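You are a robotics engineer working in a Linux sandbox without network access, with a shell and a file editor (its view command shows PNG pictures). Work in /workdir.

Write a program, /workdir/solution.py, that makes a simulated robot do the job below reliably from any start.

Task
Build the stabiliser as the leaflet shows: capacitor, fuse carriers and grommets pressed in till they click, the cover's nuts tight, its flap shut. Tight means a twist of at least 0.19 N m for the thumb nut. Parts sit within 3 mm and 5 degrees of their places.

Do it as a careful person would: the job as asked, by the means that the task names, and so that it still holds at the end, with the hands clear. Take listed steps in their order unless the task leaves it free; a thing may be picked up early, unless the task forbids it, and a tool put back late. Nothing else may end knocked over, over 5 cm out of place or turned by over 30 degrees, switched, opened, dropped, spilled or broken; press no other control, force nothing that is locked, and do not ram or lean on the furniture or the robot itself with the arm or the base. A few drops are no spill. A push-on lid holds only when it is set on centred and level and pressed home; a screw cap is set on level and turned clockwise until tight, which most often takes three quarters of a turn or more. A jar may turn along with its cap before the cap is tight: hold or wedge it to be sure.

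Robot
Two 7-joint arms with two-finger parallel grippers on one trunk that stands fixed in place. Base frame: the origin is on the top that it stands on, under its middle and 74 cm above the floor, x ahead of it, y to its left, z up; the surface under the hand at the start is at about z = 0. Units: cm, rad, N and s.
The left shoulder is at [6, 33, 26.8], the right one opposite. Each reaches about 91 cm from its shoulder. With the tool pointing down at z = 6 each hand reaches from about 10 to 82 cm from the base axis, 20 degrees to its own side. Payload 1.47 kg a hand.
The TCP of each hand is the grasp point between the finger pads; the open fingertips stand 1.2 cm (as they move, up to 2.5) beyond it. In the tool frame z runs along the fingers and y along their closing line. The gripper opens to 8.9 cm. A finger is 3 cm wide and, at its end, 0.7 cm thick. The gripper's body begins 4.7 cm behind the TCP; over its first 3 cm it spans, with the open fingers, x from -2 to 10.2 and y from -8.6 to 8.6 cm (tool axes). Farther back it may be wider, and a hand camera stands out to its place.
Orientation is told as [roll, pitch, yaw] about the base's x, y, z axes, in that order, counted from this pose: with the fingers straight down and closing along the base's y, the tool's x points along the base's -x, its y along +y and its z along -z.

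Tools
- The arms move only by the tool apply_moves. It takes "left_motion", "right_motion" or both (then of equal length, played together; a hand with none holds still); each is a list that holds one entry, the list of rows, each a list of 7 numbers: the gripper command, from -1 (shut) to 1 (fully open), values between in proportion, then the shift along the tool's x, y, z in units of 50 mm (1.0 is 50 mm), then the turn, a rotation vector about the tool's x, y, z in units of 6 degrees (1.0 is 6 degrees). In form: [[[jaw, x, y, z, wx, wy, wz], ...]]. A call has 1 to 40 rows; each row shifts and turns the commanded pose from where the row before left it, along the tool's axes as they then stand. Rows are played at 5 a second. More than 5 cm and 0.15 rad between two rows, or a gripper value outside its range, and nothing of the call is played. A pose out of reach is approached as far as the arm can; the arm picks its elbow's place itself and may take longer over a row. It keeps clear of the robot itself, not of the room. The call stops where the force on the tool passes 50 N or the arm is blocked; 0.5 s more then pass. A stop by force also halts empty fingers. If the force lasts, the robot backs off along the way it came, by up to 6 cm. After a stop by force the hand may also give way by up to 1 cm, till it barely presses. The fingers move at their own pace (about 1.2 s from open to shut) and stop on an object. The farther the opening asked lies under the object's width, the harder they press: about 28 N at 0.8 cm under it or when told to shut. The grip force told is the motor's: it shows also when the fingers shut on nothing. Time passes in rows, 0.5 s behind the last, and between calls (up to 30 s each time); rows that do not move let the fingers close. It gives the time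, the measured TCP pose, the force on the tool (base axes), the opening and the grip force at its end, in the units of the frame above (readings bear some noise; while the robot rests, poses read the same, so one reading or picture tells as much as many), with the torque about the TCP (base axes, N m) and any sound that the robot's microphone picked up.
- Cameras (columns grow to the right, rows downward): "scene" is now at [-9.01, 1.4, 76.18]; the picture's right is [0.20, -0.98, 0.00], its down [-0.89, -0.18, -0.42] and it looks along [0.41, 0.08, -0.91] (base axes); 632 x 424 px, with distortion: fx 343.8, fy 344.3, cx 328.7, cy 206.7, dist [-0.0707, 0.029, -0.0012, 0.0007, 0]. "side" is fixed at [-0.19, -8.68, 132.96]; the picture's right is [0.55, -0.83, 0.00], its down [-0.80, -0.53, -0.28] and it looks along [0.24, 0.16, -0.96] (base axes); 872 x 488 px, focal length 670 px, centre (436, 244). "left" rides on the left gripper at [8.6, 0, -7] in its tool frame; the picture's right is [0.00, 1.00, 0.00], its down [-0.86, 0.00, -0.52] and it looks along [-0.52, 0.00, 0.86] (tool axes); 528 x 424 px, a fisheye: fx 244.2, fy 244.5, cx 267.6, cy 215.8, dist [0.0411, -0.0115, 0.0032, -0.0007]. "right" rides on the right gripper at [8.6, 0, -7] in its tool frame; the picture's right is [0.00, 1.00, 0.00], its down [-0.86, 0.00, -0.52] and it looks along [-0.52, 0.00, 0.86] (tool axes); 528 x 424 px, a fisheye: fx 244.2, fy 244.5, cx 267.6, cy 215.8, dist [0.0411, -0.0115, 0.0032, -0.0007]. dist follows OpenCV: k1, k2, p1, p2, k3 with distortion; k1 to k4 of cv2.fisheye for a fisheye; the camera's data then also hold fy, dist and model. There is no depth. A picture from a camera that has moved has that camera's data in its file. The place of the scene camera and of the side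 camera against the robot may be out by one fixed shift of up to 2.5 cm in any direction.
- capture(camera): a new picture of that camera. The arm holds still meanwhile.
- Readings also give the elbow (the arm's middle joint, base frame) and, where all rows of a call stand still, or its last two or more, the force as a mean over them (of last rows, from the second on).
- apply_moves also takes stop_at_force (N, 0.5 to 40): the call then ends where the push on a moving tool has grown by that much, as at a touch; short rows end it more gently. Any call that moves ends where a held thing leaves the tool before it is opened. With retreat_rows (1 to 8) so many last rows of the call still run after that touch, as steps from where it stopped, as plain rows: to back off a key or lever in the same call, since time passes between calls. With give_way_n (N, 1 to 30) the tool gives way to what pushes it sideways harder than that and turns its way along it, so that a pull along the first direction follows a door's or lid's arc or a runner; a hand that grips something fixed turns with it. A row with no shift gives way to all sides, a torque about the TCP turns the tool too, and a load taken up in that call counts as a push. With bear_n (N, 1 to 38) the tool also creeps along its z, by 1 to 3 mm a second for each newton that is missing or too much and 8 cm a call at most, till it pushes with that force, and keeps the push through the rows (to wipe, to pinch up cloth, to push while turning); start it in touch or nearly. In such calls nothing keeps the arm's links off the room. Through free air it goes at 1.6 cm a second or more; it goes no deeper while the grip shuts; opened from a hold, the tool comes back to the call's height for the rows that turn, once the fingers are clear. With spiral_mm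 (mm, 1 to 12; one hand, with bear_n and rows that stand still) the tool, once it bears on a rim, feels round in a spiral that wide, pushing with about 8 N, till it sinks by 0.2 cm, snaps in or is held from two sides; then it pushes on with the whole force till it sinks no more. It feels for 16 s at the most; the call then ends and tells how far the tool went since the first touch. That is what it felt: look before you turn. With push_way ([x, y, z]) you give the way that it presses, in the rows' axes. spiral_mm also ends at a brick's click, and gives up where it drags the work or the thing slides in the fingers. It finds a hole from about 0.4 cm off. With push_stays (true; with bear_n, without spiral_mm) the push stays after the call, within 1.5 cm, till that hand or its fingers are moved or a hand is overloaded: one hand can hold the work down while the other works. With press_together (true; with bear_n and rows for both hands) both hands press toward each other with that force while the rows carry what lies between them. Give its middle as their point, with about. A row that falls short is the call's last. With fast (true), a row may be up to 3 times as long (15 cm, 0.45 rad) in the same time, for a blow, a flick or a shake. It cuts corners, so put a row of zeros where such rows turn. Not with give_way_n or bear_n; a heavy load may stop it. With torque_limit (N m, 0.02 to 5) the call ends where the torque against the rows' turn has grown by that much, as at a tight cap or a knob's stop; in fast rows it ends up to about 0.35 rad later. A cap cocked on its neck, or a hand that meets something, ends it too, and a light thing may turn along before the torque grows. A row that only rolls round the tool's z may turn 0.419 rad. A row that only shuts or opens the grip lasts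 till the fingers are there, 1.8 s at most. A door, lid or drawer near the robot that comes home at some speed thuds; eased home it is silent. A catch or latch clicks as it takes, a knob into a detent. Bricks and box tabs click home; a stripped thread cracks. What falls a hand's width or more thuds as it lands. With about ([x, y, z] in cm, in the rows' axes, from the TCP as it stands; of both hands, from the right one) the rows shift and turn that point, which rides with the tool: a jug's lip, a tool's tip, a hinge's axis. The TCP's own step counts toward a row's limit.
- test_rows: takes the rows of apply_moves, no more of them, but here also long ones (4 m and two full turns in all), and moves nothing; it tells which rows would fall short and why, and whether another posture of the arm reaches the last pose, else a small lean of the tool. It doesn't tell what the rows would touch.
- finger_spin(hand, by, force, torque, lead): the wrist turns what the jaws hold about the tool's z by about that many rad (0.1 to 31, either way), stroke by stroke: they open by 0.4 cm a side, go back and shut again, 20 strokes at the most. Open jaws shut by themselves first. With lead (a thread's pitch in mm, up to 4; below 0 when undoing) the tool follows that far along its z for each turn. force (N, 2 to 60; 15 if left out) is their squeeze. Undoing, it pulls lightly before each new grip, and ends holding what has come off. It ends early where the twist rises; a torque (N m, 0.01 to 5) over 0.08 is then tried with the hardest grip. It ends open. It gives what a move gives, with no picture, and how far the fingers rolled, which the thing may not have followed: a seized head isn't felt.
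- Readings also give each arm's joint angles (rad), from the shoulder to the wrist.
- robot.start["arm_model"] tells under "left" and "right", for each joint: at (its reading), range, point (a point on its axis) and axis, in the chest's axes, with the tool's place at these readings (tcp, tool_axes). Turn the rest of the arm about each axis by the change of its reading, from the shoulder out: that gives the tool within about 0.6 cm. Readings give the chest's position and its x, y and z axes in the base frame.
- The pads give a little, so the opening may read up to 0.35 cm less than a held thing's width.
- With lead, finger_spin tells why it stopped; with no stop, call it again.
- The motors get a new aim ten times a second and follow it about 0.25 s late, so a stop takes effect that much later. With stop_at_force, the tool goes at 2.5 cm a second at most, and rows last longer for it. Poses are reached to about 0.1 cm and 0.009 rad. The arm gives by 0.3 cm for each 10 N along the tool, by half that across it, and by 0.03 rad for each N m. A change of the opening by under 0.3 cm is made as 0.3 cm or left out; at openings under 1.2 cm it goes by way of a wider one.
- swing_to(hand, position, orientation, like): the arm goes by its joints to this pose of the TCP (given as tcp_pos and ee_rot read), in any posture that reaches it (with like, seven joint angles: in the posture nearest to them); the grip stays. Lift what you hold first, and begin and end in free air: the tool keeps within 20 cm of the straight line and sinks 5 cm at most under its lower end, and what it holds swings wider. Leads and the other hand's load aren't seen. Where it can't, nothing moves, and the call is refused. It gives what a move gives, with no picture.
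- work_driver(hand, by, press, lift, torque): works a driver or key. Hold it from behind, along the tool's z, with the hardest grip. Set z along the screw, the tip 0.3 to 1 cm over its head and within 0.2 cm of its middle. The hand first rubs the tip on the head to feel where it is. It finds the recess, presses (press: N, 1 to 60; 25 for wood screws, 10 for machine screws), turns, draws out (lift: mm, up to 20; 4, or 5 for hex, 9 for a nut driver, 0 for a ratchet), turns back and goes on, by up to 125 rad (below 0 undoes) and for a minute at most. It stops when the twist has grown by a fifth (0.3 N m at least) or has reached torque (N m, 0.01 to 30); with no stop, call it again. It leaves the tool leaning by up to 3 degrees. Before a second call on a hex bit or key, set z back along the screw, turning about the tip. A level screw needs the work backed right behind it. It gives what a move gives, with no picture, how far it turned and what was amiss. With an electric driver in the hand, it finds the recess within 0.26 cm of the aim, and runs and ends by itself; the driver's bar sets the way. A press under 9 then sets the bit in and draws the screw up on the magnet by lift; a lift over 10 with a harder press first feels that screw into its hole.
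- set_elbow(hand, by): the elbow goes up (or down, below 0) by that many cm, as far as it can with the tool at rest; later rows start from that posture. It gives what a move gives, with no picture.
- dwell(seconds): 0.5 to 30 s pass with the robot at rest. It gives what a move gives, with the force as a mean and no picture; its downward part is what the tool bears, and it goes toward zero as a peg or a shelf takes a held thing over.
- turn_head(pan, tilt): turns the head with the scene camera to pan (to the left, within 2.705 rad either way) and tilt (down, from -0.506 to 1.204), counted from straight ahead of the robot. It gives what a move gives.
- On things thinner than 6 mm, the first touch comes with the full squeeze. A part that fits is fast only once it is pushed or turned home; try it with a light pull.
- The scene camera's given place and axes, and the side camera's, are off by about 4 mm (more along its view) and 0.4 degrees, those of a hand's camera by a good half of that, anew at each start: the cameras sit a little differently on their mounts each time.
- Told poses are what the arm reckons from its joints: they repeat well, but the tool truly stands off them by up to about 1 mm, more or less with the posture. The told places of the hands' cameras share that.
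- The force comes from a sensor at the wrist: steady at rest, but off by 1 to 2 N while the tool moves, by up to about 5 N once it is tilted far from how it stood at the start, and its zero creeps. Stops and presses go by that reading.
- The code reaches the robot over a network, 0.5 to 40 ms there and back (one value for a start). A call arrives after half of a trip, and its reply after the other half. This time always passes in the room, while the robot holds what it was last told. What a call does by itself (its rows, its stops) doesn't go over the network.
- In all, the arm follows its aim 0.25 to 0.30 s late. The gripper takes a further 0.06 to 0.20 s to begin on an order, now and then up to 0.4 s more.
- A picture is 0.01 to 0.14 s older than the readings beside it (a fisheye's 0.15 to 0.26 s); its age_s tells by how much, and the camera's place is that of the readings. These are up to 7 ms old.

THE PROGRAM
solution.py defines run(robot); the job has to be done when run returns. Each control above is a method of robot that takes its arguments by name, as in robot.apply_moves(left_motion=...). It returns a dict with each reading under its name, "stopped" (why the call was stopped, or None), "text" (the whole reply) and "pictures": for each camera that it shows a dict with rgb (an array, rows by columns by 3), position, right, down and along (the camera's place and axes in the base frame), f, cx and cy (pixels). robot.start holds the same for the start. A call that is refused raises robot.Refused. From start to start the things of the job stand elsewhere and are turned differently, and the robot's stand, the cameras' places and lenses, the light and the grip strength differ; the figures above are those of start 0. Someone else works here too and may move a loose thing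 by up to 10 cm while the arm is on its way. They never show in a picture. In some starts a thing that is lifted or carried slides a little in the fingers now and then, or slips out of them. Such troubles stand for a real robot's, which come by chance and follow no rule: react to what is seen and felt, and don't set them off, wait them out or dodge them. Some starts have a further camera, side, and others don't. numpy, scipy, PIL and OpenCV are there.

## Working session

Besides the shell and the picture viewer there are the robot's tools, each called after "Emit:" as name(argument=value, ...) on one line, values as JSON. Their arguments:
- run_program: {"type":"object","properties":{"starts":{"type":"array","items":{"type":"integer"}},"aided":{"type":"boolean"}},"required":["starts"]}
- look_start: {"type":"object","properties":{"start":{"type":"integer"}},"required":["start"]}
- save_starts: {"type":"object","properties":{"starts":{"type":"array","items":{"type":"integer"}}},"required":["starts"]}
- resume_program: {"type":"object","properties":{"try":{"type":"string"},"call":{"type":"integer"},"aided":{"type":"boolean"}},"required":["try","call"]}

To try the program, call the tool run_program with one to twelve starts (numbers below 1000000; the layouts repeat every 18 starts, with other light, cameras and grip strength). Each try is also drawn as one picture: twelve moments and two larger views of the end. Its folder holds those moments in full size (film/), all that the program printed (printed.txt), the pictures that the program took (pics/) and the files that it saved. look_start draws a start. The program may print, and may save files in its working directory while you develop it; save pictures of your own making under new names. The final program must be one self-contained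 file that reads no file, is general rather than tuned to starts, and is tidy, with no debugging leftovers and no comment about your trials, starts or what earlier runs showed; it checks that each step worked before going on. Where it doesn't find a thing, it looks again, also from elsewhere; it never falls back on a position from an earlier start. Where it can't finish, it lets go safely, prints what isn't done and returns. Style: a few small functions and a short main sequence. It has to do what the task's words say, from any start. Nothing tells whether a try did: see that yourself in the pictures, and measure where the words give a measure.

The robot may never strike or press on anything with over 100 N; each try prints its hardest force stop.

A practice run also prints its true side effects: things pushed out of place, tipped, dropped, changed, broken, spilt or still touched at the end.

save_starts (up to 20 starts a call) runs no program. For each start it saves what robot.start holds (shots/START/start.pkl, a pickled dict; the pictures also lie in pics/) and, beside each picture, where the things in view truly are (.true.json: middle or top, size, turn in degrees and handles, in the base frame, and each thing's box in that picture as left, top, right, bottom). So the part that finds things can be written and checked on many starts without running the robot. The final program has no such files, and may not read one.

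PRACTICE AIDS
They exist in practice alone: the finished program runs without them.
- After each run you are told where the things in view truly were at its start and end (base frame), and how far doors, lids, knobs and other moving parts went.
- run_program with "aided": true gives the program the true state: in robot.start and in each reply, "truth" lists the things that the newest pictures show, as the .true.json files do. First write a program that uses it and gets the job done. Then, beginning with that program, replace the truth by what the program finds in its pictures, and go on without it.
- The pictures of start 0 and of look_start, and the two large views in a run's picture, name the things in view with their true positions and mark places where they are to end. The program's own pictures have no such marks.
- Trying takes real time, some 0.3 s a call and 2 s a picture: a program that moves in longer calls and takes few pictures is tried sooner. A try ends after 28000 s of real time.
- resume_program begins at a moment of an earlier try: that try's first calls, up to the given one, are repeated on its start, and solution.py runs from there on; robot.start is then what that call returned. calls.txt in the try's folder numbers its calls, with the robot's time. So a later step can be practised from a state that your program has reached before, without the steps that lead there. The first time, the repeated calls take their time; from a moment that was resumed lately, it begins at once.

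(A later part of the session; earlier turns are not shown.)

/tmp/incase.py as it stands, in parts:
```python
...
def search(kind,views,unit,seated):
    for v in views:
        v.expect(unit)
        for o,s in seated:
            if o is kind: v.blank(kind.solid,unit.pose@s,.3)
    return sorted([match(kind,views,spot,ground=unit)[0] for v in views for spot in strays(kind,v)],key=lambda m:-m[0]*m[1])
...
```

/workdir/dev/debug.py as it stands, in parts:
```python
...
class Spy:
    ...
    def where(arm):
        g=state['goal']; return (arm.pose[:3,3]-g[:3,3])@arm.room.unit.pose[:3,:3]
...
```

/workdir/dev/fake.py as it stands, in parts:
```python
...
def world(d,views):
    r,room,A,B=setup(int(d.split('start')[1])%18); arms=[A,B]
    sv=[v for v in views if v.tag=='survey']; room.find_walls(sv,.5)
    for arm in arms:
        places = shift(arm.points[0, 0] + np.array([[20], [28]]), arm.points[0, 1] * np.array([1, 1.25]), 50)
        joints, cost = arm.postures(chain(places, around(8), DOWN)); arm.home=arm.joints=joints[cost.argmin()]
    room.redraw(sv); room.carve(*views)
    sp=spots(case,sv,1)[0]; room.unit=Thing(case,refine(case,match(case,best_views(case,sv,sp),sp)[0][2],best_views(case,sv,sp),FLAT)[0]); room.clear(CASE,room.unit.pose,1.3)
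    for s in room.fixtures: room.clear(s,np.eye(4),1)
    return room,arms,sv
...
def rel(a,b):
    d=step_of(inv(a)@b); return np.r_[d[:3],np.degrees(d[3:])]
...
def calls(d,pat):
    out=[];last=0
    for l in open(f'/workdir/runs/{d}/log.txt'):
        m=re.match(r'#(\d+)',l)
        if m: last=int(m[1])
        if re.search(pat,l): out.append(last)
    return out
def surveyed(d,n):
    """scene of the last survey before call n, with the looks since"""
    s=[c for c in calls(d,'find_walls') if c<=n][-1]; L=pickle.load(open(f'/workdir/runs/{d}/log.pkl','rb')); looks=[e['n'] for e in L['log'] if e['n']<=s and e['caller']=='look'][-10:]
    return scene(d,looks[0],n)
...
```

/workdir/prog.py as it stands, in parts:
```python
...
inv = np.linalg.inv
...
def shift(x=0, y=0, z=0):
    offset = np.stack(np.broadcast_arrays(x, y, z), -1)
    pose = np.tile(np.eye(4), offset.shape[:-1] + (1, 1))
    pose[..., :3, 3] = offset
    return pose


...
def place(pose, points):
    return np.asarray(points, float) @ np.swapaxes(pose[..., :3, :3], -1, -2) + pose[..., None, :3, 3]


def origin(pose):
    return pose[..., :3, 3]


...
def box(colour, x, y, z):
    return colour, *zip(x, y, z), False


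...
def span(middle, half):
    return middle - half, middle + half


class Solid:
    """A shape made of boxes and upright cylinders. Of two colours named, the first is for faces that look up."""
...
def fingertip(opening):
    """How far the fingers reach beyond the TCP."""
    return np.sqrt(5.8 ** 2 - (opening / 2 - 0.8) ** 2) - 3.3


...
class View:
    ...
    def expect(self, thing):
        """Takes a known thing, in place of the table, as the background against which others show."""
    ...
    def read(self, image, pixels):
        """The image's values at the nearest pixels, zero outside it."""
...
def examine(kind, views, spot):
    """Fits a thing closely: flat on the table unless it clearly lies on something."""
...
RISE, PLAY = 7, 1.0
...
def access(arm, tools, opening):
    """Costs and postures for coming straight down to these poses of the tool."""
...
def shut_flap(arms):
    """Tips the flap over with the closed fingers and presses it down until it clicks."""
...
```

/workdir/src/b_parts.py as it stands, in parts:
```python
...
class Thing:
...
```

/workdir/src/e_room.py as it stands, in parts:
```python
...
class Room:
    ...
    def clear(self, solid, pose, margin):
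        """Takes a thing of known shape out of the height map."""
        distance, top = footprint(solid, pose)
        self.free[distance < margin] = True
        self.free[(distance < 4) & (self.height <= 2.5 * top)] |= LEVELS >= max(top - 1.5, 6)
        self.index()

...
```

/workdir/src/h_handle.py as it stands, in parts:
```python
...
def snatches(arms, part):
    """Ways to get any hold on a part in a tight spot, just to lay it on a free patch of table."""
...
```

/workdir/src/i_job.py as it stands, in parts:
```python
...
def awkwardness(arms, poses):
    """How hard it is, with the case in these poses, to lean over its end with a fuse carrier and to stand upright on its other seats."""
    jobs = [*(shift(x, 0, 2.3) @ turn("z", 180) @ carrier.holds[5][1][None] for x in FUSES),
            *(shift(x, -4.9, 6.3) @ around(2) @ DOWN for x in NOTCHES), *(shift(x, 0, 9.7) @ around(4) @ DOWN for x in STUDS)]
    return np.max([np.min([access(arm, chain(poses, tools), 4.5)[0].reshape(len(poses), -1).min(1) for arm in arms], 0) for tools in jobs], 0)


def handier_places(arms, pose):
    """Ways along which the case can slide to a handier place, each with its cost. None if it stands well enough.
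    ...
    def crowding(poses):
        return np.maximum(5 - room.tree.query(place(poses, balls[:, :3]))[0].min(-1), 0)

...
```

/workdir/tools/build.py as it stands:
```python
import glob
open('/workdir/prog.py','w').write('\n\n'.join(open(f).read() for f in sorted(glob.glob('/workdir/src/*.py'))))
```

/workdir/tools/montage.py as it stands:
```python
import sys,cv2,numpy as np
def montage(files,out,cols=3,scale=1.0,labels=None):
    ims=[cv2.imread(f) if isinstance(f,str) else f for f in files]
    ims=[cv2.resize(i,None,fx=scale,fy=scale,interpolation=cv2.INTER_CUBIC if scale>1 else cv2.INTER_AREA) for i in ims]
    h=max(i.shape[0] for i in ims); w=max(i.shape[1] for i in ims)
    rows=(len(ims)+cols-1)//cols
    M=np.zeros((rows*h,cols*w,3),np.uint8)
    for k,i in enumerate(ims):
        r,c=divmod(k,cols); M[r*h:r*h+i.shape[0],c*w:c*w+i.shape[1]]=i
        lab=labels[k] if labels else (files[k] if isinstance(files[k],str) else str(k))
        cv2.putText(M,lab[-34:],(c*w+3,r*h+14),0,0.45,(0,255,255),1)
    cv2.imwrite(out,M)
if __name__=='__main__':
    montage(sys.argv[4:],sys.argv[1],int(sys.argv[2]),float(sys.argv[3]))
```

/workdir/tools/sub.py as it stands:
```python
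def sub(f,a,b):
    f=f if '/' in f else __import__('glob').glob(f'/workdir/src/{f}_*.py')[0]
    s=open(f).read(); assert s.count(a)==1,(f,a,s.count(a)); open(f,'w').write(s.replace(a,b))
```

```bash
cd /workdir && PYTHONPATH=tools python - <<'E'
from sub import sub
sub('d','if merit[k] > 0.2 * merit.max()]','if merit[k] >= 0.2 * merit.max()]')
E
cat > /tmp/a.py <<'E'
from fake import *
import time
balls=Solid(box("any", span(0, 11), span(0, 5.3), (0.5, 2.5))).balls()
for d in sorted(glob.glob('/workdir/runs/024_*')):
    d=d.split('/')[-1]; out=[]
    for s in calls(d,'find_walls')[1:][:7]:
        try: room,arms,vs=surveyed(d,s+3)
        except Exception as e: continue
        unit=room.unit; room.unit=None
        out.append(f"{len(room.seated)}:{awkwardness(arms,unit.pose[None])[0]:.1f}/{max(5-room.tree.query(place(unit.pose,balls[:,:3]))[0].min(),0):.1f}")
    print(d,*out,flush=True)
def sn(d,n,kind,P):
    room,arms,vs=surveyed(d,n); room.clear(kind.solid,P,.9); part=Thing(kind,P); t=time.time(); ws=snatches(arms,part)
    print(d,f'{time.time()-t:.0f}s',[(round(c-h[0],1),a.side[0],round(h[0],1),place(inv(P@h[1]),[part.centre])[0,[0,2]],round(np.degrees(np.arccos(-(P@h[1])[2,2])))) for c,a,h,_ in ws[:3]])
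    return room,arms
sn('024_start52',803,nut,shift(32.98,-20.48,0)); room,arms=sn('024_start52',863,nut,shift(33.27,-19.73,0)); sn('024_start36',468,nut,shift(19.62,7.38,0))
room,arms,vs=surveyed('024_start52',calls('024_start52','find_walls')[-3]+3); room.setbacks=2; unit=room.unit; room.unit=None; t=time.time()
print([(round(c,1),origin(w[-1]),rel(w[0],w[-1])[5]) for c,w in handier_places(arms,unit.pose)],origin(unit.pose),time.time()-t)
E
tools/py /tmp/a.py 2>&1 | sed 's/np.float64//g; s/array//g'
```

```text
024_start36 0:0.9/3.0 6:0.9/2.5 7:0.9/2.5 7:inf/2.8 7:inf/0.0 7:1.2/2.6
024_start39 0:2.9/0.1 2:2.9/0.1 3:2.9/0.5 3:2.9/0.1 5:2.9/0.0 6:2.9/0.1
024_start44 0:0.7/3.0 6:0.7/0.0
024_start45 1:0.6/2.9 1:0.6/0.0 1:0.6/0.0 1:0.6/0.0 1:0.6/0.0 1:0.6/0.0
024_start46 0:0.7/0.0 1:0.7/0.0 3:0.7/0.0 3:0.7/0.0 6:0.7/0.0
024_start47 0:0.7/1.2 3:0.7/0.5 6:0.7/0.6
024_start50 3:inf/2.7 4:inf/2.9 4:inf/2.9 4:1.0/3.0 5:1.0/3.0 5:1.0/3.0
024_start52 0:1.1/2.4 1:1.1/2.4 1:1.1/2.4 1:1.1/2.4 2:1.1/2.4 3:1.1/2.1
024_start53 1:0.7/2.3 6:0.7/0.0 6:0.7/0.0 8:0.7/0.0 8:0.7/0.0 8:0.7/0.0
/tmp/a.py:14: RuntimeWarning: invalid value encountered in arccos
  print(d,f'{time.time()-t:.0f}s',[(round(c-h[0],1),a.side[0],round(h[0],1),place(inv(P@h[1]),[part.centre])[0,[0,2]],round(np.degrees(np.arccos(-(P@h[1])[2,2])))) for c,a,h,_ in ws[:3]])
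024_start52 7s [((2.0), 'l', (3.0), ([-1.1,  2.1]), 0), ((2.0), 'l', (3.0), ([1.1, 2.1]), 0), ((2.7), 'l', (2.5), ([-1.6 ,  2.49]), 0)]
024_start52 6s [((3.7), 'l', (2.5), ([-1.6 ,  2.49]), 0), ((3.5), 'l', (2.8), ([-1.1 ,  2.29]), 0), ((3.4), 'l', (3.0), ([-1.6 ,  2.47]), 0)]
Traceback (most recent call last):
  File "/tmp/a.py", line 16, in <module>
    sn('024_start52',803,nut,shift(32.98,-20.48,0)); room,arms=sn('024_start52',863,nut,shift(33.27,-19.73,0)); sn('024_start36',468,nut,shift(19.62,7.38,0))
                                                                                                                ~~^^^^^^^^^^^^^^^^^^^^^^^^^^^^^^^^^^^^^^^^^^^
  File "/tmp/a.py", line 14, in sn
    print(d,f'{time.time()-t:.0f}s',[(round(c-h[0],1),a.side[0],round(h[0],1),place(inv(P@h[1]),[part.centre])[0,[0,2]],round(np.degrees(np.arccos(-(P@h[1])[2,2])))) for c,a,h,_ in ws[:3]])
                                                                                                                        ~~~~~^^^^^^^^^^^^^^^^^^^^^^^^^^^^^^^^^^^^^^^
ValueError: cannot convert float NaN to integer
```

```bash
cd /workdir && PYTHONPATH=tools python - <<'E'
from sub import sub
sub('h','''            bite = np.minimum(1.5 - abs(inside[:, 0]), fingertip(width) - inside[:, 2])
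            cost = access(arm, tools, width + PLAY)[0] + 3 * np.maximum(0.7 - bite, 0)
''','''            bites = np.array([1.5 - abs(inside[:, 0]), fingertip(width) - inside[:, 2]])
            cost = access(arm, tools, width + PLAY)[0] + np.where(bites > least, 2 * np.maximum(0.8 - bites, 0), np.inf).sum(0)
''')
sub('h','''    depth = (balls[:, 3] - points[:, 2]).max()
''','''    depth, least = (balls[:, 3] - points[:, 2]).max(), -0.7 if part.kind is carrier else 0.15
''')
sub('h','''    """Ways to get any hold on a part in a tight spot, just to lay it on a free patch of table."""''','''    """Ways to get any hold on a part in a tight spot, just to lay it on a free patch of table.

    The pads have to cover its centre, unless it has long flat sides."""''')
sub('i','(not room.setbacks or crowding(pose) < 2)','(room.setbacks < 4 or crowding(pose) < 2)')
sub('i','After setbacks it does not','After several setbacks it does not')
sub('i','for room.setbacks in range(8):','for room.setbacks in range(11):')
E
cat > /tmp/a.py <<'E'
from fake import *
import time
def sn(d,n,kind,P=None):
    room,arms,vs=surveyed(d,n)
    if P is None:
        l=[l for l in open(f'/workdir/runs/{d}/log.txt').read().split(f'\n#{n} ')[1].split('\n#')[0].split('\n') if 'refine' in l][0]; c=np.array(re.search(r'c=\[([^]]*)\]',l)[1].split(),float)
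        for v in vs[-2:]: v.expect(room.unit)
        P=examine(kind,vs[-2:],c).pose
    room.clear(kind.solid,P,.9); part=Thing(kind,P); t=time.time(); ws=snatches(arms,part)
    print(d,part.centre,f'{time.time()-t:.0f}s',[(round(c-h[0],1),a.side[0],round(h[0],1),place(inv(P@h[1]),[part.centre])[0,[0,2]],round(np.degrees(np.arccos(-(P@h[1])[2,2]*.99999)))) for c,a,h,_ in ws[:3]],flush=True)
    return room,arms
sn('024_start52',803,nut,shift(32.98,-20.48,0)); room,arms=sn('024_start52',863,nut,shift(33.27,-19.73,0)); sn('024_start36',468,nut,shift(19.62,7.38,0))
for d in ('024_start39','024_start53'):
    for n in calls(d,'choose.*NONE')[:2]: sn(d,n,carrier)
room,arms,vs=surveyed('024_start52',calls('024_start52','find_walls')[-3]+3); room.setbacks=4; unit=room.unit; room.unit=None; t=time.time()
print([(round(c,1),origin(w[-1]),rel(w[0],w[-1])[5]) for c,w in handier_places(arms,unit.pose)],origin(unit.pose),time.time()-t)
room,arms,vs=surveyed('024_start53',calls('024_start53','find_walls')[-1])
import prog
def fo(plans): print([(round(p[0],1),p[1].side) for p in plans]); raise SystemExit
prog.first_of=fo; shut_flap(arms)
E
tools/py /tmp/a.py 2>&1 | sed 's/np.float64//g; s/array//g'
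```

```text
024_start52 [ 32.98 -20.48   0.7 ] 7s [((2.5), 'l', (3.0), ([1.1 , 2.28]), 0), ((2.6), 'l', (3.0), ([-0.6,  2.1]), 0), ((3.3), 'l', (2.5), ([-0.6 ,  2.31]), 0)]
024_start52 [ 33.27 -19.73   0.7 ] 7s [((4.0), 'l', (2.8), ([-1.1 ,  2.29]), 0), ((5.2), 'r', (2.8), ([-1.1 ,  2.29]), 0), ((inf), 'l', (2.5), ([0.  , 2.12]), 0)]
024_start36 [19.62  7.38  0.7 ] 7s [((1.6), 'r', (3.1), ([0.6 , 2.28]), 0), ((1.8), 'r', (3.0), ([0.6, 2.1]), 0), ((1.9), 'r', (3.1), ([-0.6 ,  2.28]), 0)]
024_start39 [ 8.55 21.74  0.97] 4s [((4.8), 'l', (4.1), ([0.98, 1.97]), 33), ((4.9), 'l', (4.7), ([0.47, 2.21]), 33), ((5.8), 'l', (4.1), ([-0.98,  1.97]), 33)]
024_start39 [8.52 8.84 0.97] 5s [((1.8), 'r', (4.2), ([-0.22,  2.16]), 20), ((1.4), 'r', (4.8), ([-0.78,  1.88]), 20), ((1.6), 'r', (4.8), ([0.78, 1.88]), 20)]
024_start53 [ 3.97 23.81  0.97] 3s [((4.2), 'l', (4.8), ([0.47, 2.2 ]), 33), ((4.8), 'l', (4.6), ([0.98, 1.91]), 33), ((4.7), 'l', (5.0), ([-0.45,  2.78]), 33)]
[((1.4), ([36.49, -8.89, -0.  ]), (-22.918311804892358)), ((1.4), ([36.49, -8.89, -0.  ]), (-2.5296156019418462e-14)), ((1.5), ([32.49, -4.89, -0.  ]), (-22.918311804892358)), ((1.5), ([ 40.49, -12.89,  -0.  ]), (-22.918311804892358)), ((1.9), ([32.49, -4.89, -0.  ]), (-45.8366236097847)), ((1.9), ([32.49, -8.89, -0.  ]), (-2.5296156019418462e-14))] [ 32.49 -12.89  -0.  ] 6.513342380523682
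[((inf), 'left'), ((1.1), 'left'), ((1.9), 'left'), ((inf), 'left'), ((1.3), 'left'), ((2.1), 'left'), ((inf), 'right'), ((1.3), 'right'), ((2.3), 'right'), ((inf), 'right'), ((1.5), 'right'), ((2.5), 'right')]
```

```bash
cd /workdir && python tools/build.py && cat solution.py
```

```text
import sys; sys.path[:0]=['/workdir','/workdir/dev']
import debug
def run(robot): debug.run(robot)
```

Emit:
run_program(starts=[37,38,40,41,42,43,48,49,51], aided=true)

```text
start 37: the program ran to its end; ended at 110 s after 67 calls; force stops 0; side effects: none; picture: runs/025_start37/film.png
truly, at the start (base frame, cm): stabiliser case middle [25.0, 11.9, 4.1], turned 56.0 degrees; painted cover middle [47.2, -28.6, 2.1], turned 139.0 degrees; capacitor middle [31.6, 33.3, 2.3], turned -72.0 degrees; fuse carrier middle [43.1, 8.2, 1.0], turned 51.0 degrees; fuse carrier middle [36.7, 4.9, 1.0], turned -4.0 degrees; cable grommet middle [6.2, 19.9, 1.2], turned 73.0 degrees; cable grommet middle [42.3, 40.4, 1.2], turned 170.0 degrees; thumb nut middle [43.0, -3.8, 0.7], turned -87.0 degrees; thumb nut middle [51.7, -2.3, 0.7], turned -95.0 degrees; punch holder middle [45.1, 55.0, 2.8], turned -90.0 degrees; leaflet middle [64.7, 13.9, 13.3], turned -89.0 degrees; stripper plate middle [35.6, 50.0, 0.5], turned -90.0 degrees; die plate middle [26.6, 50.0, 0.7], turned -90.0 degrees; leaflet middle [62.5, 70.0, 13.3], turned -90.0 degrees; fuse flap middle [53.6, -29.0, 4.4], turned to 114.1 degrees (shut 0.0, open 110.0); die spring middle [35.6, 86.8, 2.3], turned -90.0 degrees
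truly, at the end (base frame, cm): stabiliser case middle [25.0, 11.9, 4.1], turned 56.0 degrees; painted cover middle [47.2, -28.6, 2.1], turned 139.0 degrees; capacitor middle [31.6, 33.3, 2.3], turned -72.0 degrees; fuse carrier middle [43.1, 8.2, 1.0], turned 51.0 degrees; fuse carrier middle [36.7, 4.9, 1.0], turned -4.0 degrees; cable grommet middle [6.2, 19.9, 1.2], turned 73.0 degrees; cable grommet middle [42.3, 40.4, 1.2], turned 170.0 degrees; thumb nut middle [43.0, -3.8, 0.7], turned -87.0 degrees; thumb nut middle [51.7, -2.3, 0.7], turned -95.0 degrees; die plate middle [26.6, 50.0, 0.7], turned -90.0 degrees; stripper plate middle [35.6, 50.0, 0.5], turned -90.0 degrees; punch holder middle [45.1, 55.0, 2.8], turned -90.0 degrees; leaflet middle [64.7, 13.9, 13.3], turned -89.0 degrees
truly, parts that move: fuse flap turns from 0 (shut) to 110 (open) degrees: 114.1 at the start, 114.1 to 114.1 on the way, 114.1 at the end

start 38: the program ran to its end; ended at 99 s after 63 calls; force stops 0; side effects: none; picture: runs/025_start38/film.png
truly, at the start (base frame, cm): stabiliser case middle [23.5, -5.2, 4.1], turned 144.0 degrees; painted cover middle [45.6, -45.4, 2.1], turned -158.0 degrees; capacitor middle [28.6, 10.7, 2.3], turned -139.0 degrees; fuse carrier middle [41.0, 21.1, 2.4], turned -78.0 degrees; fuse carrier middle [22.2, 23.8, 1.0], turned 136.0 degrees; cable grommet middle [39.6, 32.4, 1.2], turned 33.0 degrees; cable grommet middle [41.4, -6.3, 1.2], turned 157.0 degrees; thumb nut middle [40.4, -16.0, 0.7], turned 9.0 degrees; thumb nut middle [50.1, -19.3, 0.7], turned 38.0 degrees; leaflet middle [61.2, 13.5, 13.3], turned -94.0 degrees; stripper plate middle [35.6, 40.0, 0.5], turned -90.0 degrees; die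 plate middle [26.6, 40.0, 0.7], turned -90.0 degrees; punch holder middle [45.1, 45.0, 2.8], turned -90.0 degrees; fuse flap middle [48.7, -39.8, 4.4], turned to 114.1 degrees (shut 0.0, open 110.0)
truly, at the end (base frame, cm): stabiliser case middle [23.5, -5.2, 4.1], turned 144.0 degrees; painted cover middle [45.6, -45.4, 2.1], turned -158.0 degrees; capacitor middle [28.6, 10.7, 2.3], turned -139.0 degrees; fuse carrier middle [41.0, 21.1, 2.4], turned -78.0 degrees; fuse carrier middle [22.2, 23.8, 1.0], turned 136.0 degrees; cable grommet middle [39.6, 32.4, 1.2], turned 33.0 degrees; cable grommet middle [41.4, -6.3, 1.2], turned 157.0 degrees; thumb nut middle [40.4, -16.0, 0.7], turned 9.0 degrees; thumb nut middle [50.1, -19.3, 0.7], turned 38.0 degrees; die plate middle [26.6, 40.0, 0.7], turned -90.0 degrees; leaflet middle [61.2, 13.5, 13.3], turned -94.0 degrees; stripper plate middle [35.6, 40.0, 0.5], turned -90.0 degrees; punch holder middle [45.1, 45.0, 2.8], turned -90.0 degrees
truly, parts that move: fuse flap turns from 0 (shut) to 110 (open) degrees: 114.1 at the start, 114.1 to 114.1 on the way, 114.1 at the end

start 40: the program ran to its end; ended at 106 s after 65 calls; force stops 0; side effects: none; picture: runs/025_start40/film.png
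truly, at the start (base frame, cm): stabiliser case middle [32.3, 5.6, 4.1], turned 4.0 degrees; painted cover middle [45.4, -29.9, 2.1], turned 52.0 degrees; capacitor middle [27.9, 33.4, 2.3], turned -177.0 degrees; fuse carrier middle [42.4, -4.1, 1.0], turned -77.0 degrees; fuse carrier middle [34.3, 31.8, 1.0], turned 0.0 degrees; cable grommet middle [44.7, 34.9, 1.2], turned -104.0 degrees; cable grommet middle [20.8, 27.7, 1.2], turned 51.0 degrees; thumb nut middle [37.4, -13.9, 0.7], turned 108.0 degrees; thumb nut middle [43.8, -15.3, 0.7], turned 62.0 degrees; punch holder middle [45.1, 55.0, 2.8], turned -90.0 degrees; stripper plate middle [35.6, 50.0, 0.5], turned -90.0 degrees; die plate middle [26.6, 50.0, 0.7], turned -90.0 degrees; leaflet middle [62.4, 70.0, 13.3], turned -90.0 degrees; leaflet middle [64.4, 19.0, 13.3], turned -91.0 degrees
truly, at the end (base frame, cm): stabiliser case middle [32.3, 5.6, 4.1], turned 4.0 degrees; painted cover middle [45.4, -29.9, 2.1], turned 52.0 degrees; capacitor middle [27.9, 33.4, 2.3], turned -177.0 degrees; fuse carrier middle [42.4, -4.1, 1.0], turned -77.0 degrees; fuse carrier middle [34.3, 31.8, 1.0], turned 0.0 degrees; cable grommet middle [44.7, 34.9, 1.2], turned -104.0 degrees; cable grommet middle [20.8, 27.7, 1.2], turned 51.0 degrees; thumb nut middle [37.4, -13.9, 0.7], turned 108.0 degrees; thumb nut middle [43.8, -15.3, 0.7], turned 62.0 degrees; die plate middle [26.6, 50.0, 0.7], turned -90.0 degrees; stripper plate middle [35.6, 50.0, 0.5], turned -90.0 degrees; punch holder middle [45.1, 55.0, 2.8], turned -90.0 degrees; leaflet middle [64.4, 19.0, 13.3], turned -91.0 degrees
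truly, parts that move: fuse flap turns from 0 (shut) to 110 (open) degrees: 114.1 at the start, 114.1 to 114.1 on the way, 114.1 at the end

start 41: the program ran to its end; ended at 173 s after 113 calls; force stops 0; side effects: none; picture: runs/025_start41/film.png
truly, at the start (base frame, cm): stabiliser case middle [6.5, 14.9, 4.1], turned -164.0 degrees; painted cover middle [38.4, -33.3, 2.8], turned -171.0 degrees; capacitor middle [36.4, -13.3, 2.3], turned -68.0 degrees; fuse carrier middle [35.9, -0.8, 1.0], turned -105.0 degrees; fuse carrier middle [24.3, 18.8, 1.0], turned 4.0 degrees; cable grommet middle [33.4, -3.9, 1.2], turned -4.0 degrees; cable grommet middle [44.5, -1.9, 1.2], turned -75.0 degrees; thumb nut middle [43.0, -31.3, 0.7], turned 147.0 degrees; thumb nut middle [21.5, -45.7, 0.7], turned 156.0 degrees; fuse flap middle [41.8, -28.7, 5.9], turned to 105.7 degrees (shut 0.0, open 110.0); leaflet middle [59.7, 6.5, 13.3], turned -94.0 degrees; stripper plate middle [30.6, 35.0, 0.5], turned -90.0 degrees; punch holder middle [40.1, 40.0, 2.8], turned -90.0 degrees; die plate middle [21.6, 35.0, 0.7], turned -90.0 degrees
truly, at the end (base frame, cm): stabiliser case middle [18.2, 7.1, 4.1], turned 151.0 degrees; painted cover middle [38.4, -33.3, 2.8], turned -171.0 degrees; capacitor middle [36.4, -13.3, 2.3], turned -68.0 degrees; fuse carrier middle [35.9, -0.8, 1.0], turned -105.0 degrees; fuse carrier middle [24.3, 18.8, 1.0], turned 4.0 degrees; cable grommet middle [33.4, -3.9, 1.2], turned -4.0 degrees; cable grommet middle [44.5, -1.9, 1.2], turned -75.0 degrees; thumb nut middle [43.0, -31.3, 0.7], turned 147.0 degrees; thumb nut middle [21.5, -45.7, 0.7], turned 156.0 degrees; fuse flap middle [41.8, -28.7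, 5.9], turned to 105.7 degrees (shut 0.0, open 110.0); leaflet middle [59.7, 6.5, 13.3], turned -94.0 degrees
truly, parts that move: fuse flap turns from 0 (shut) to 110 (open) degrees: 105.7 at the start, 105.7 to 105.7 on the way, 105.7 at the end

start 42: the program ran to its end; ended at 194 s after 112 calls; force stops 0; side effects: none; picture: runs/025_start42/film.png
truly, at the start (base frame, cm): stabiliser case middle [16.6, -16.2, 4.1], turned 10.0 degrees; painted cover middle [18.0, -49.0, 2.4], turned -114.0 degrees; capacitor middle [37.4, -17.7, 2.3], turned -82.0 degrees; fuse carrier middle [15.3, -2.4, 1.0], turned -120.0 degrees; fuse carrier middle [28.3, 8.7, 1.0], turned 122.0 degrees; cable grommet middle [25.6, 5.7, 1.2], turned 6.0 degrees; cable grommet middle [48.7, -5.8, 1.2], turned 10.0 degrees; thumb nut middle [26.4, -60.3, 0.7], turned 99.0 degrees; thumb nut middle [57.4, -46.1, 0.7], turned -76.0 degrees; leaflet middle [63.4, -15.2, 13.3], turned -96.0 degrees; fuse flap middle [16.3, -42.8, 4.6], turned to 112.8 degrees (shut 0.0, open 110.0); punch holder middle [45.1, 25.0, 2.8], turned -90.0 degrees; stripper plate middle [35.6, 20.0, 0.5], turned -90.0 degrees; die plate middle [26.6, 20.0, 0.7], turned -90.0 degrees; leaflet middle [62.5, 40.0, 13.3], turned -90.0 degrees
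truly, at the end (base frame, cm): stabiliser case middle [24.7, -16.2, 4.1], turned -59.0 degrees; painted cover middle [18.0, -49.0, 2.4], turned -114.0 degrees; capacitor middle [37.4, -17.7, 2.3], turned -82.0 degrees; fuse carrier middle [15.3, -2.4, 1.0], turned -120.0 degrees; fuse carrier middle [28.3, 8.7, 1.0], turned 122.0 degrees; cable grommet middle [25.6, 5.7, 1.2], turned 6.0 degrees; cable grommet middle [48.7, -5.8, 1.2], turned 10.0 degrees; thumb nut middle [26.4, -60.3, 0.7], turned 99.0 degrees; thumb nut middle [57.4, -46.1, 0.7], turned -76.0 degrees; leaflet middle [63.4, -15.2, 13.3], turned -96.0 degrees; fuse flap middle [16.3, -42.8, 4.6], turned to 112.8 degrees (shut 0.0, open 110.0); stripper plate middle [35.6, 20.0, 0.5], turned -90.0 degrees; die plate middle [26.6, 20.0, 0.7], turned -90.0 degrees; punch holder middle [45.1, 25.0, 2.8], turned -90.0 degrees
truly, parts that move: fuse flap turns from 0 (shut) to 110 (open) degrees: 112.8 at the start, 112.8 to 112.8 on the way, 112.8 at the end

start 43: the program ran to its end; ended at 100 s after 66 calls; force stops 0; side effects: none; picture: runs/025_start43/film.png
truly, at the start (base frame, cm): stabiliser case middle [31.2, 0.4, 4.1], turned -102.0 degrees; painted cover middle [47.3, -33.6, 2.1], turned 92.0 degrees; capacitor middle [16.4, 11.5, 2.3], turned -85.0 degrees; fuse carrier middle [24.7, 29.6, 1.0], turned -75.0 degrees; fuse carrier middle [28.0, 14.5, 1.0], turned -129.0 degrees; cable grommet middle [34.8, 27.1, 1.2], turned -28.0 degrees; cable grommet middle [17.0, 21.5, 1.2], turned -102.0 degrees; thumb nut middle [44.3, -9.8, 0.7], turned 75.0 degrees; thumb nut middle [47.2, -15.3, 0.7], turned 37.0 degrees; leaflet middle [63.2, 7.4, 13.3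], turned -86.0 degrees; stripper plate middle [35.6, 45.0, 0.5], turned -90.0 degrees; punch holder middle [45.1, 50.0, 2.8], turned -90.0 degrees; die plate middle [26.6, 45.0, 0.7], turned -90.0 degrees; fuse flap middle [51.5, -38.4, 4.4], turned to 114.1 degrees (shut 0.0, open 110.0)
truly, at the end (base frame, cm): stabiliser case middle [31.2, 0.4, 4.1], turned -102.0 degrees; painted cover middle [47.3, -33.6, 2.1], turned 92.0 degrees; capacitor middle [16.4, 11.5, 2.3], turned -85.0 degrees; fuse carrier middle [24.7, 29.6, 1.0], turned -75.0 degrees; fuse carrier middle [28.0, 14.5, 1.0], turned -129.0 degrees; cable grommet middle [34.8, 27.1, 1.2], turned -28.0 degrees; cable grommet middle [17.0, 21.5, 1.2], turned -102.0 degrees; thumb nut middle [44.3, -9.8, 0.7], turned 75.0 degrees; thumb nut middle [47.2, -15.3, 0.7], turned 37.0 degrees; die plate middle [26.6, 45.0, 0.7], turned -90.0 degrees; stripper plate middle [35.6, 45.0, 0.5], turned -90.0 degrees
truly, parts that move: fuse flap turns from 0 (shut) to 110 (open) degrees: 114.1 at the start, 114.1 to 114.1 on the way, 114.1 at the end

start 48: the program ran to its end; ended at 98 s after 67 calls; force stops 0; side effects: none; picture: runs/025_start48/film.png
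truly, at the start (base frame, cm): stabiliser case middle [32.5, 6.6, 4.1], turned -97.0 degrees; painted cover middle [31.1, -32.6, 3.3], turned 102.0 degrees; capacitor middle [42.2, 1.5, 2.3], turned -19.0 degrees; fuse carrier middle [40.5, 24.5, 1.0], turned -108.0 degrees; fuse carrier middle [51.3, 22.3, 1.0], turned -16.0 degrees; cable grommet middle [32.6, -8.4, 1.2], turned -80.0 degrees; cable grommet middle [18.9, 14.4, 1.2], turned 131.0 degrees; thumb nut middle [47.8, 5.0, 0.7], turned 32.0 degrees; thumb nut middle [41.2, -13.1, 0.7], turned 99.0 degrees; punch holder middle [45.1, 45.0, 2.8], turned -90.0 degrees; stripper plate middle [35.6, 40.0, 0.5], turned -90.0 degrees; die plate middle [26.6, 40.0, 0.7], turned -90.0 degrees; fuse flap middle [36.0, -36.1, 6.1], turned to 109.9 degrees (shut 0.0, open 110.0); leaflet middle [66.8, 6.2, 13.3], turned -86.0 degrees
truly, at the end (base frame, cm): stabiliser case middle [32.5, 6.6, 4.1], turned -97.0 degrees; painted cover middle [31.1, -32.6, 3.3], turned 102.0 degrees; capacitor middle [42.0, -8.3, 2.3], turned -18.0 degrees; fuse carrier middle [40.5, 24.5, 1.0], turned -108.0 degrees; fuse carrier middle [51.3, 22.3, 1.0], turned -16.0 degrees; cable grommet middle [32.6, -8.4, 1.2], turned -80.0 degrees; cable grommet middle [18.9, 14.4, 1.2], turned 131.0 degrees; thumb nut middle [47.8, 5.0, 0.7], turned 32.0 degrees; thumb nut middle [41.2, -13.1, 0.7], turned 99.0 degrees; leaflet middle [66.8, 6.2, 13.3], turned -86.0 degrees; fuse flap middle [36.0, -36.1, 6.1], turned to 109.9 degrees (shut 0.0, open 110.0); stripper plate middle [35.6, 40.0, 0.5], turned -90.0 degrees; die plate middle [26.6, 40.0, 0.7], turned -90.0 degrees; punch holder middle [45.1, 45.0, 2.8], turned -90.0 degrees
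truly, parts that move: fuse flap turns from 0 (shut) to 110 (open) degrees: 109.9 at the start, 109.9 to 109.9 on the way, 109.9 at the end

start 49: the program ran to its end; ended at 181 s after 109 calls; force stops 0; side effects: none; picture: runs/025_start49/film.png
truly, at the start (base frame, cm): stabiliser case middle [19.2, 6.7, 4.1], turned 103.0 degrees; painted cover middle [26.4, -24.0, 3.2], turned 1.0 degrees; capacitor middle [28.4, 29.9, 2.3], turned 170.0 degrees; fuse carrier middle [34.9, -11.2, 1.0], turned -160.0 degrees; fuse carrier middle [38.3, -3.2, 1.0], turned 19.0 degrees; cable grommet middle [23.8, 29.2, 1.2], turned 14.0 degrees; cable grommet middle [30.3, 37.8, 1.2], turned 75.0 degrees; thumb nut middle [36.9, 7.8, 0.7], turned -29.0 degrees; thumb nut middle [43.2, -42.5, 0.7], turned 124.0 degrees; leaflet middle [58.7, 4.4, 13.3], turned -93.0 degrees; fuse flap middle [21.6, -27.9, 5.8], turned to 110.7 degrees (shut 0.0, open 110.0); punch holder middle [40.1, 50.0, 2.8], turned -90.0 degrees; stripper plate middle [30.6, 45.0, 0.5], turned -90.0 degrees; die plate middle [21.6, 45.0, 0.7], turned -90.0 degrees
truly, at the end (base frame, cm): stabiliser case middle [23.1, 6.9, 4.1], turned 126.0 degrees; painted cover middle [26.4, -24.0, 3.2], turned 1.0 degrees; capacitor middle [28.4, 29.9, 2.3], turned 170.0 degrees; fuse carrier middle [34.9, -11.2, 1.0], turned -160.0 degrees; fuse carrier middle [38.3, -3.2, 1.0], turned 19.0 degrees; cable grommet middle [23.8, 29.2, 1.2], turned 14.0 degrees; cable grommet middle [30.3, 37.8, 1.2], turned 75.0 degrees; thumb nut middle [36.9, 7.8, 0.7], turned -29.0 degrees; thumb nut middle [43.2, -42.5, 0.7], turned 124.0 degrees; stripper plate middle [30.6, 45.0, 0.5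], turned -90.0 degrees; die plate middle [21.6, 45.0, 0.7], turned -90.0 degrees; punch holder middle [40.1, 50.0, 2.8], turned -90.0 degrees; leaflet middle [58.7, 4.4, 13.3], turned -93.0 degrees
truly, parts that move: fuse flap turns from 0 (shut) to 110 (open) degrees: 110.7 at the start, 110.7 to 110.7 on the way, 110.7 at the end

start 51: the program ran to its end; ended at 96 s after 64 calls; force stops 0; side effects: none; picture: runs/025_start51/film.png
truly, at the start (base frame, cm): stabiliser case middle [24.1, 0.1, 4.1], turned -89.0 degrees; painted cover middle [37.3, -28.5, 2.5], turned -108.0 degrees; capacitor middle [35.4, 9.2, 2.3], turned 113.0 degrees; fuse carrier middle [38.5, 30.8, 1.0], turned -109.0 degrees; fuse carrier middle [36.4, 18.9, 1.0], turned -136.0 degrees; cable grommet middle [17.9, 16.3, 1.2], turned 76.0 degrees; cable grommet middle [10.5, -3.0, 1.2], turned 143.0 degrees; thumb nut middle [43.3, 1.7, 0.7], turned 75.0 degrees; thumb nut middle [46.6, -15.8, 0.7], turned 74.0 degrees; fuse flap middle [35.1, -22.4, 4.9], turned to 115.0 degrees (shut 0.0, open 110.0); leaflet middle [61.4, -8.0, 13.3], turned -90.0 degrees; stripper plate middle [35.6, 40.0, 0.5], turned -90.0 degrees; die plate middle [26.6, 40.0, 0.7], turned -90.0 degrees; punch holder middle [45.1, 45.0, 2.8], turned -90.0 degrees
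truly, at the end (base frame, cm): stabiliser case middle [24.1, 0.1, 4.1], turned -89.0 degrees; painted cover middle [37.3, -28.5, 2.5], turned -108.0 degrees; capacitor middle [35.4, 9.2, 2.3], turned 113.0 degrees; fuse carrier middle [38.5, 30.8, 1.0], turned -109.0 degrees; fuse carrier middle [36.4, 18.9, 1.0], turned -136.0 degrees; cable grommet middle [17.9, 16.3, 1.2], turned 76.0 degrees; cable grommet middle [10.5, -3.0, 1.2], turned 143.0 degrees; thumb nut middle [43.3, 1.7, 0.7], turned 75.0 degrees; thumb nut middle [46.6, -15.8, 0.7], turned 74.0 degrees; leaflet middle [61.4, -8.0, 13.3], turned -90.0 degrees; fuse flap middle [35.1, -22.4, 4.9], turned to 115.0 degrees (shut 0.0, open 110.0); stripper plate middle [35.6, 40.0, 0.5], turned -90.0 degrees; die plate middle [26.6, 40.0, 0.7], turned -90.0 degrees; punch holder middle [45.1, 45.0, 2.8], turned -90.0 degrees
truly, parts that move: fuse flap turns from 0 (shut) to 110 (open) degrees: 115 at the start, 115 to 115 on the way, 115 at the end
```

```bash
cd /workdir; tail -20 runs/025_start37/log.txt; tail -8 runs/025_start41/log.txt
```

```text
    arm = fetch(arms, kind, seat)
  File "/workdir/prog.py", line 1247, in fetch
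    arm, target = pick(arms, *find(arms, kind, spot), arms[0].room.unit.pose @ seat)
                              ~~~~^^^^^^^^^^^^^^^^^^
  File "/workdir/prog.py", line 1044, in find
    thing, views = search()
                   ~~~~~~^^
  File "/workdir/prog.py", line 1016, in search_table
    thing = examine(kind, views, spot)
  File "/workdir/prog.py", line 999, in examine
    flat, raised = match(kind, views, spot), match(kind, views, spot, np.arange(0.5, 7 if kind is cover else 3))
                                             ~~~~~^^^^^^^^^^^^^^^^^^^^^^^^^^^^^^^^^^^^^^^^^^^^^^^^^^^^^^^^^^^^^^
  File "/workdir/dev/debug.py", line 42, in g
    t=time.process_time(); r=f(*a,**k); s=show(r,*a,**k)
                                          ~~~~^^^^^^^^^^
  File "/workdir/dev/debug.py", line 54, in <lambda>
    wrap('match',lambda r,kind,views,spot,h=None,ground=None:f"{kind.name} n={len(views)} c={P.Thing(kind,r[0][2]).centre} up={r[0][2][2,:3]} q={r[0][1]:.2f} s={[round(x[0]) for x in r]}"+(' raised' if h else ' ground' if ground else ''))
                                                                                                                                                                                                          ^
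ValueError: The truth value of an array with more than one element is ambiguous. Use a.any() or a.all()
== END call 67 cpu 11
  File "/workdir/dev/debug.py", line 42, in g
    t=time.process_time(); r=f(*a,**k); s=show(r,*a,**k)
                                          ~~~~^^^^^^^^^^
  File "/workdir/dev/debug.py", line 54, in <lambda>
    wrap('match',lambda r,kind,views,spot,h=None,ground=None:f"{kind.name} n={len(views)} c={P.Thing(kind,r[0][2]).centre} up={r[0][2][2,:3]} q={r[0][1]:.2f} s={[round(x[0]) for x in r]}"+(' raised' if h else ' ground' if ground else ''))
                                                                                                                                                                                                          ^
ValueError: The truth value of an array with more than one element is ambiguous. Use a.any() or a.all()
== END call 113 cpu 23
```

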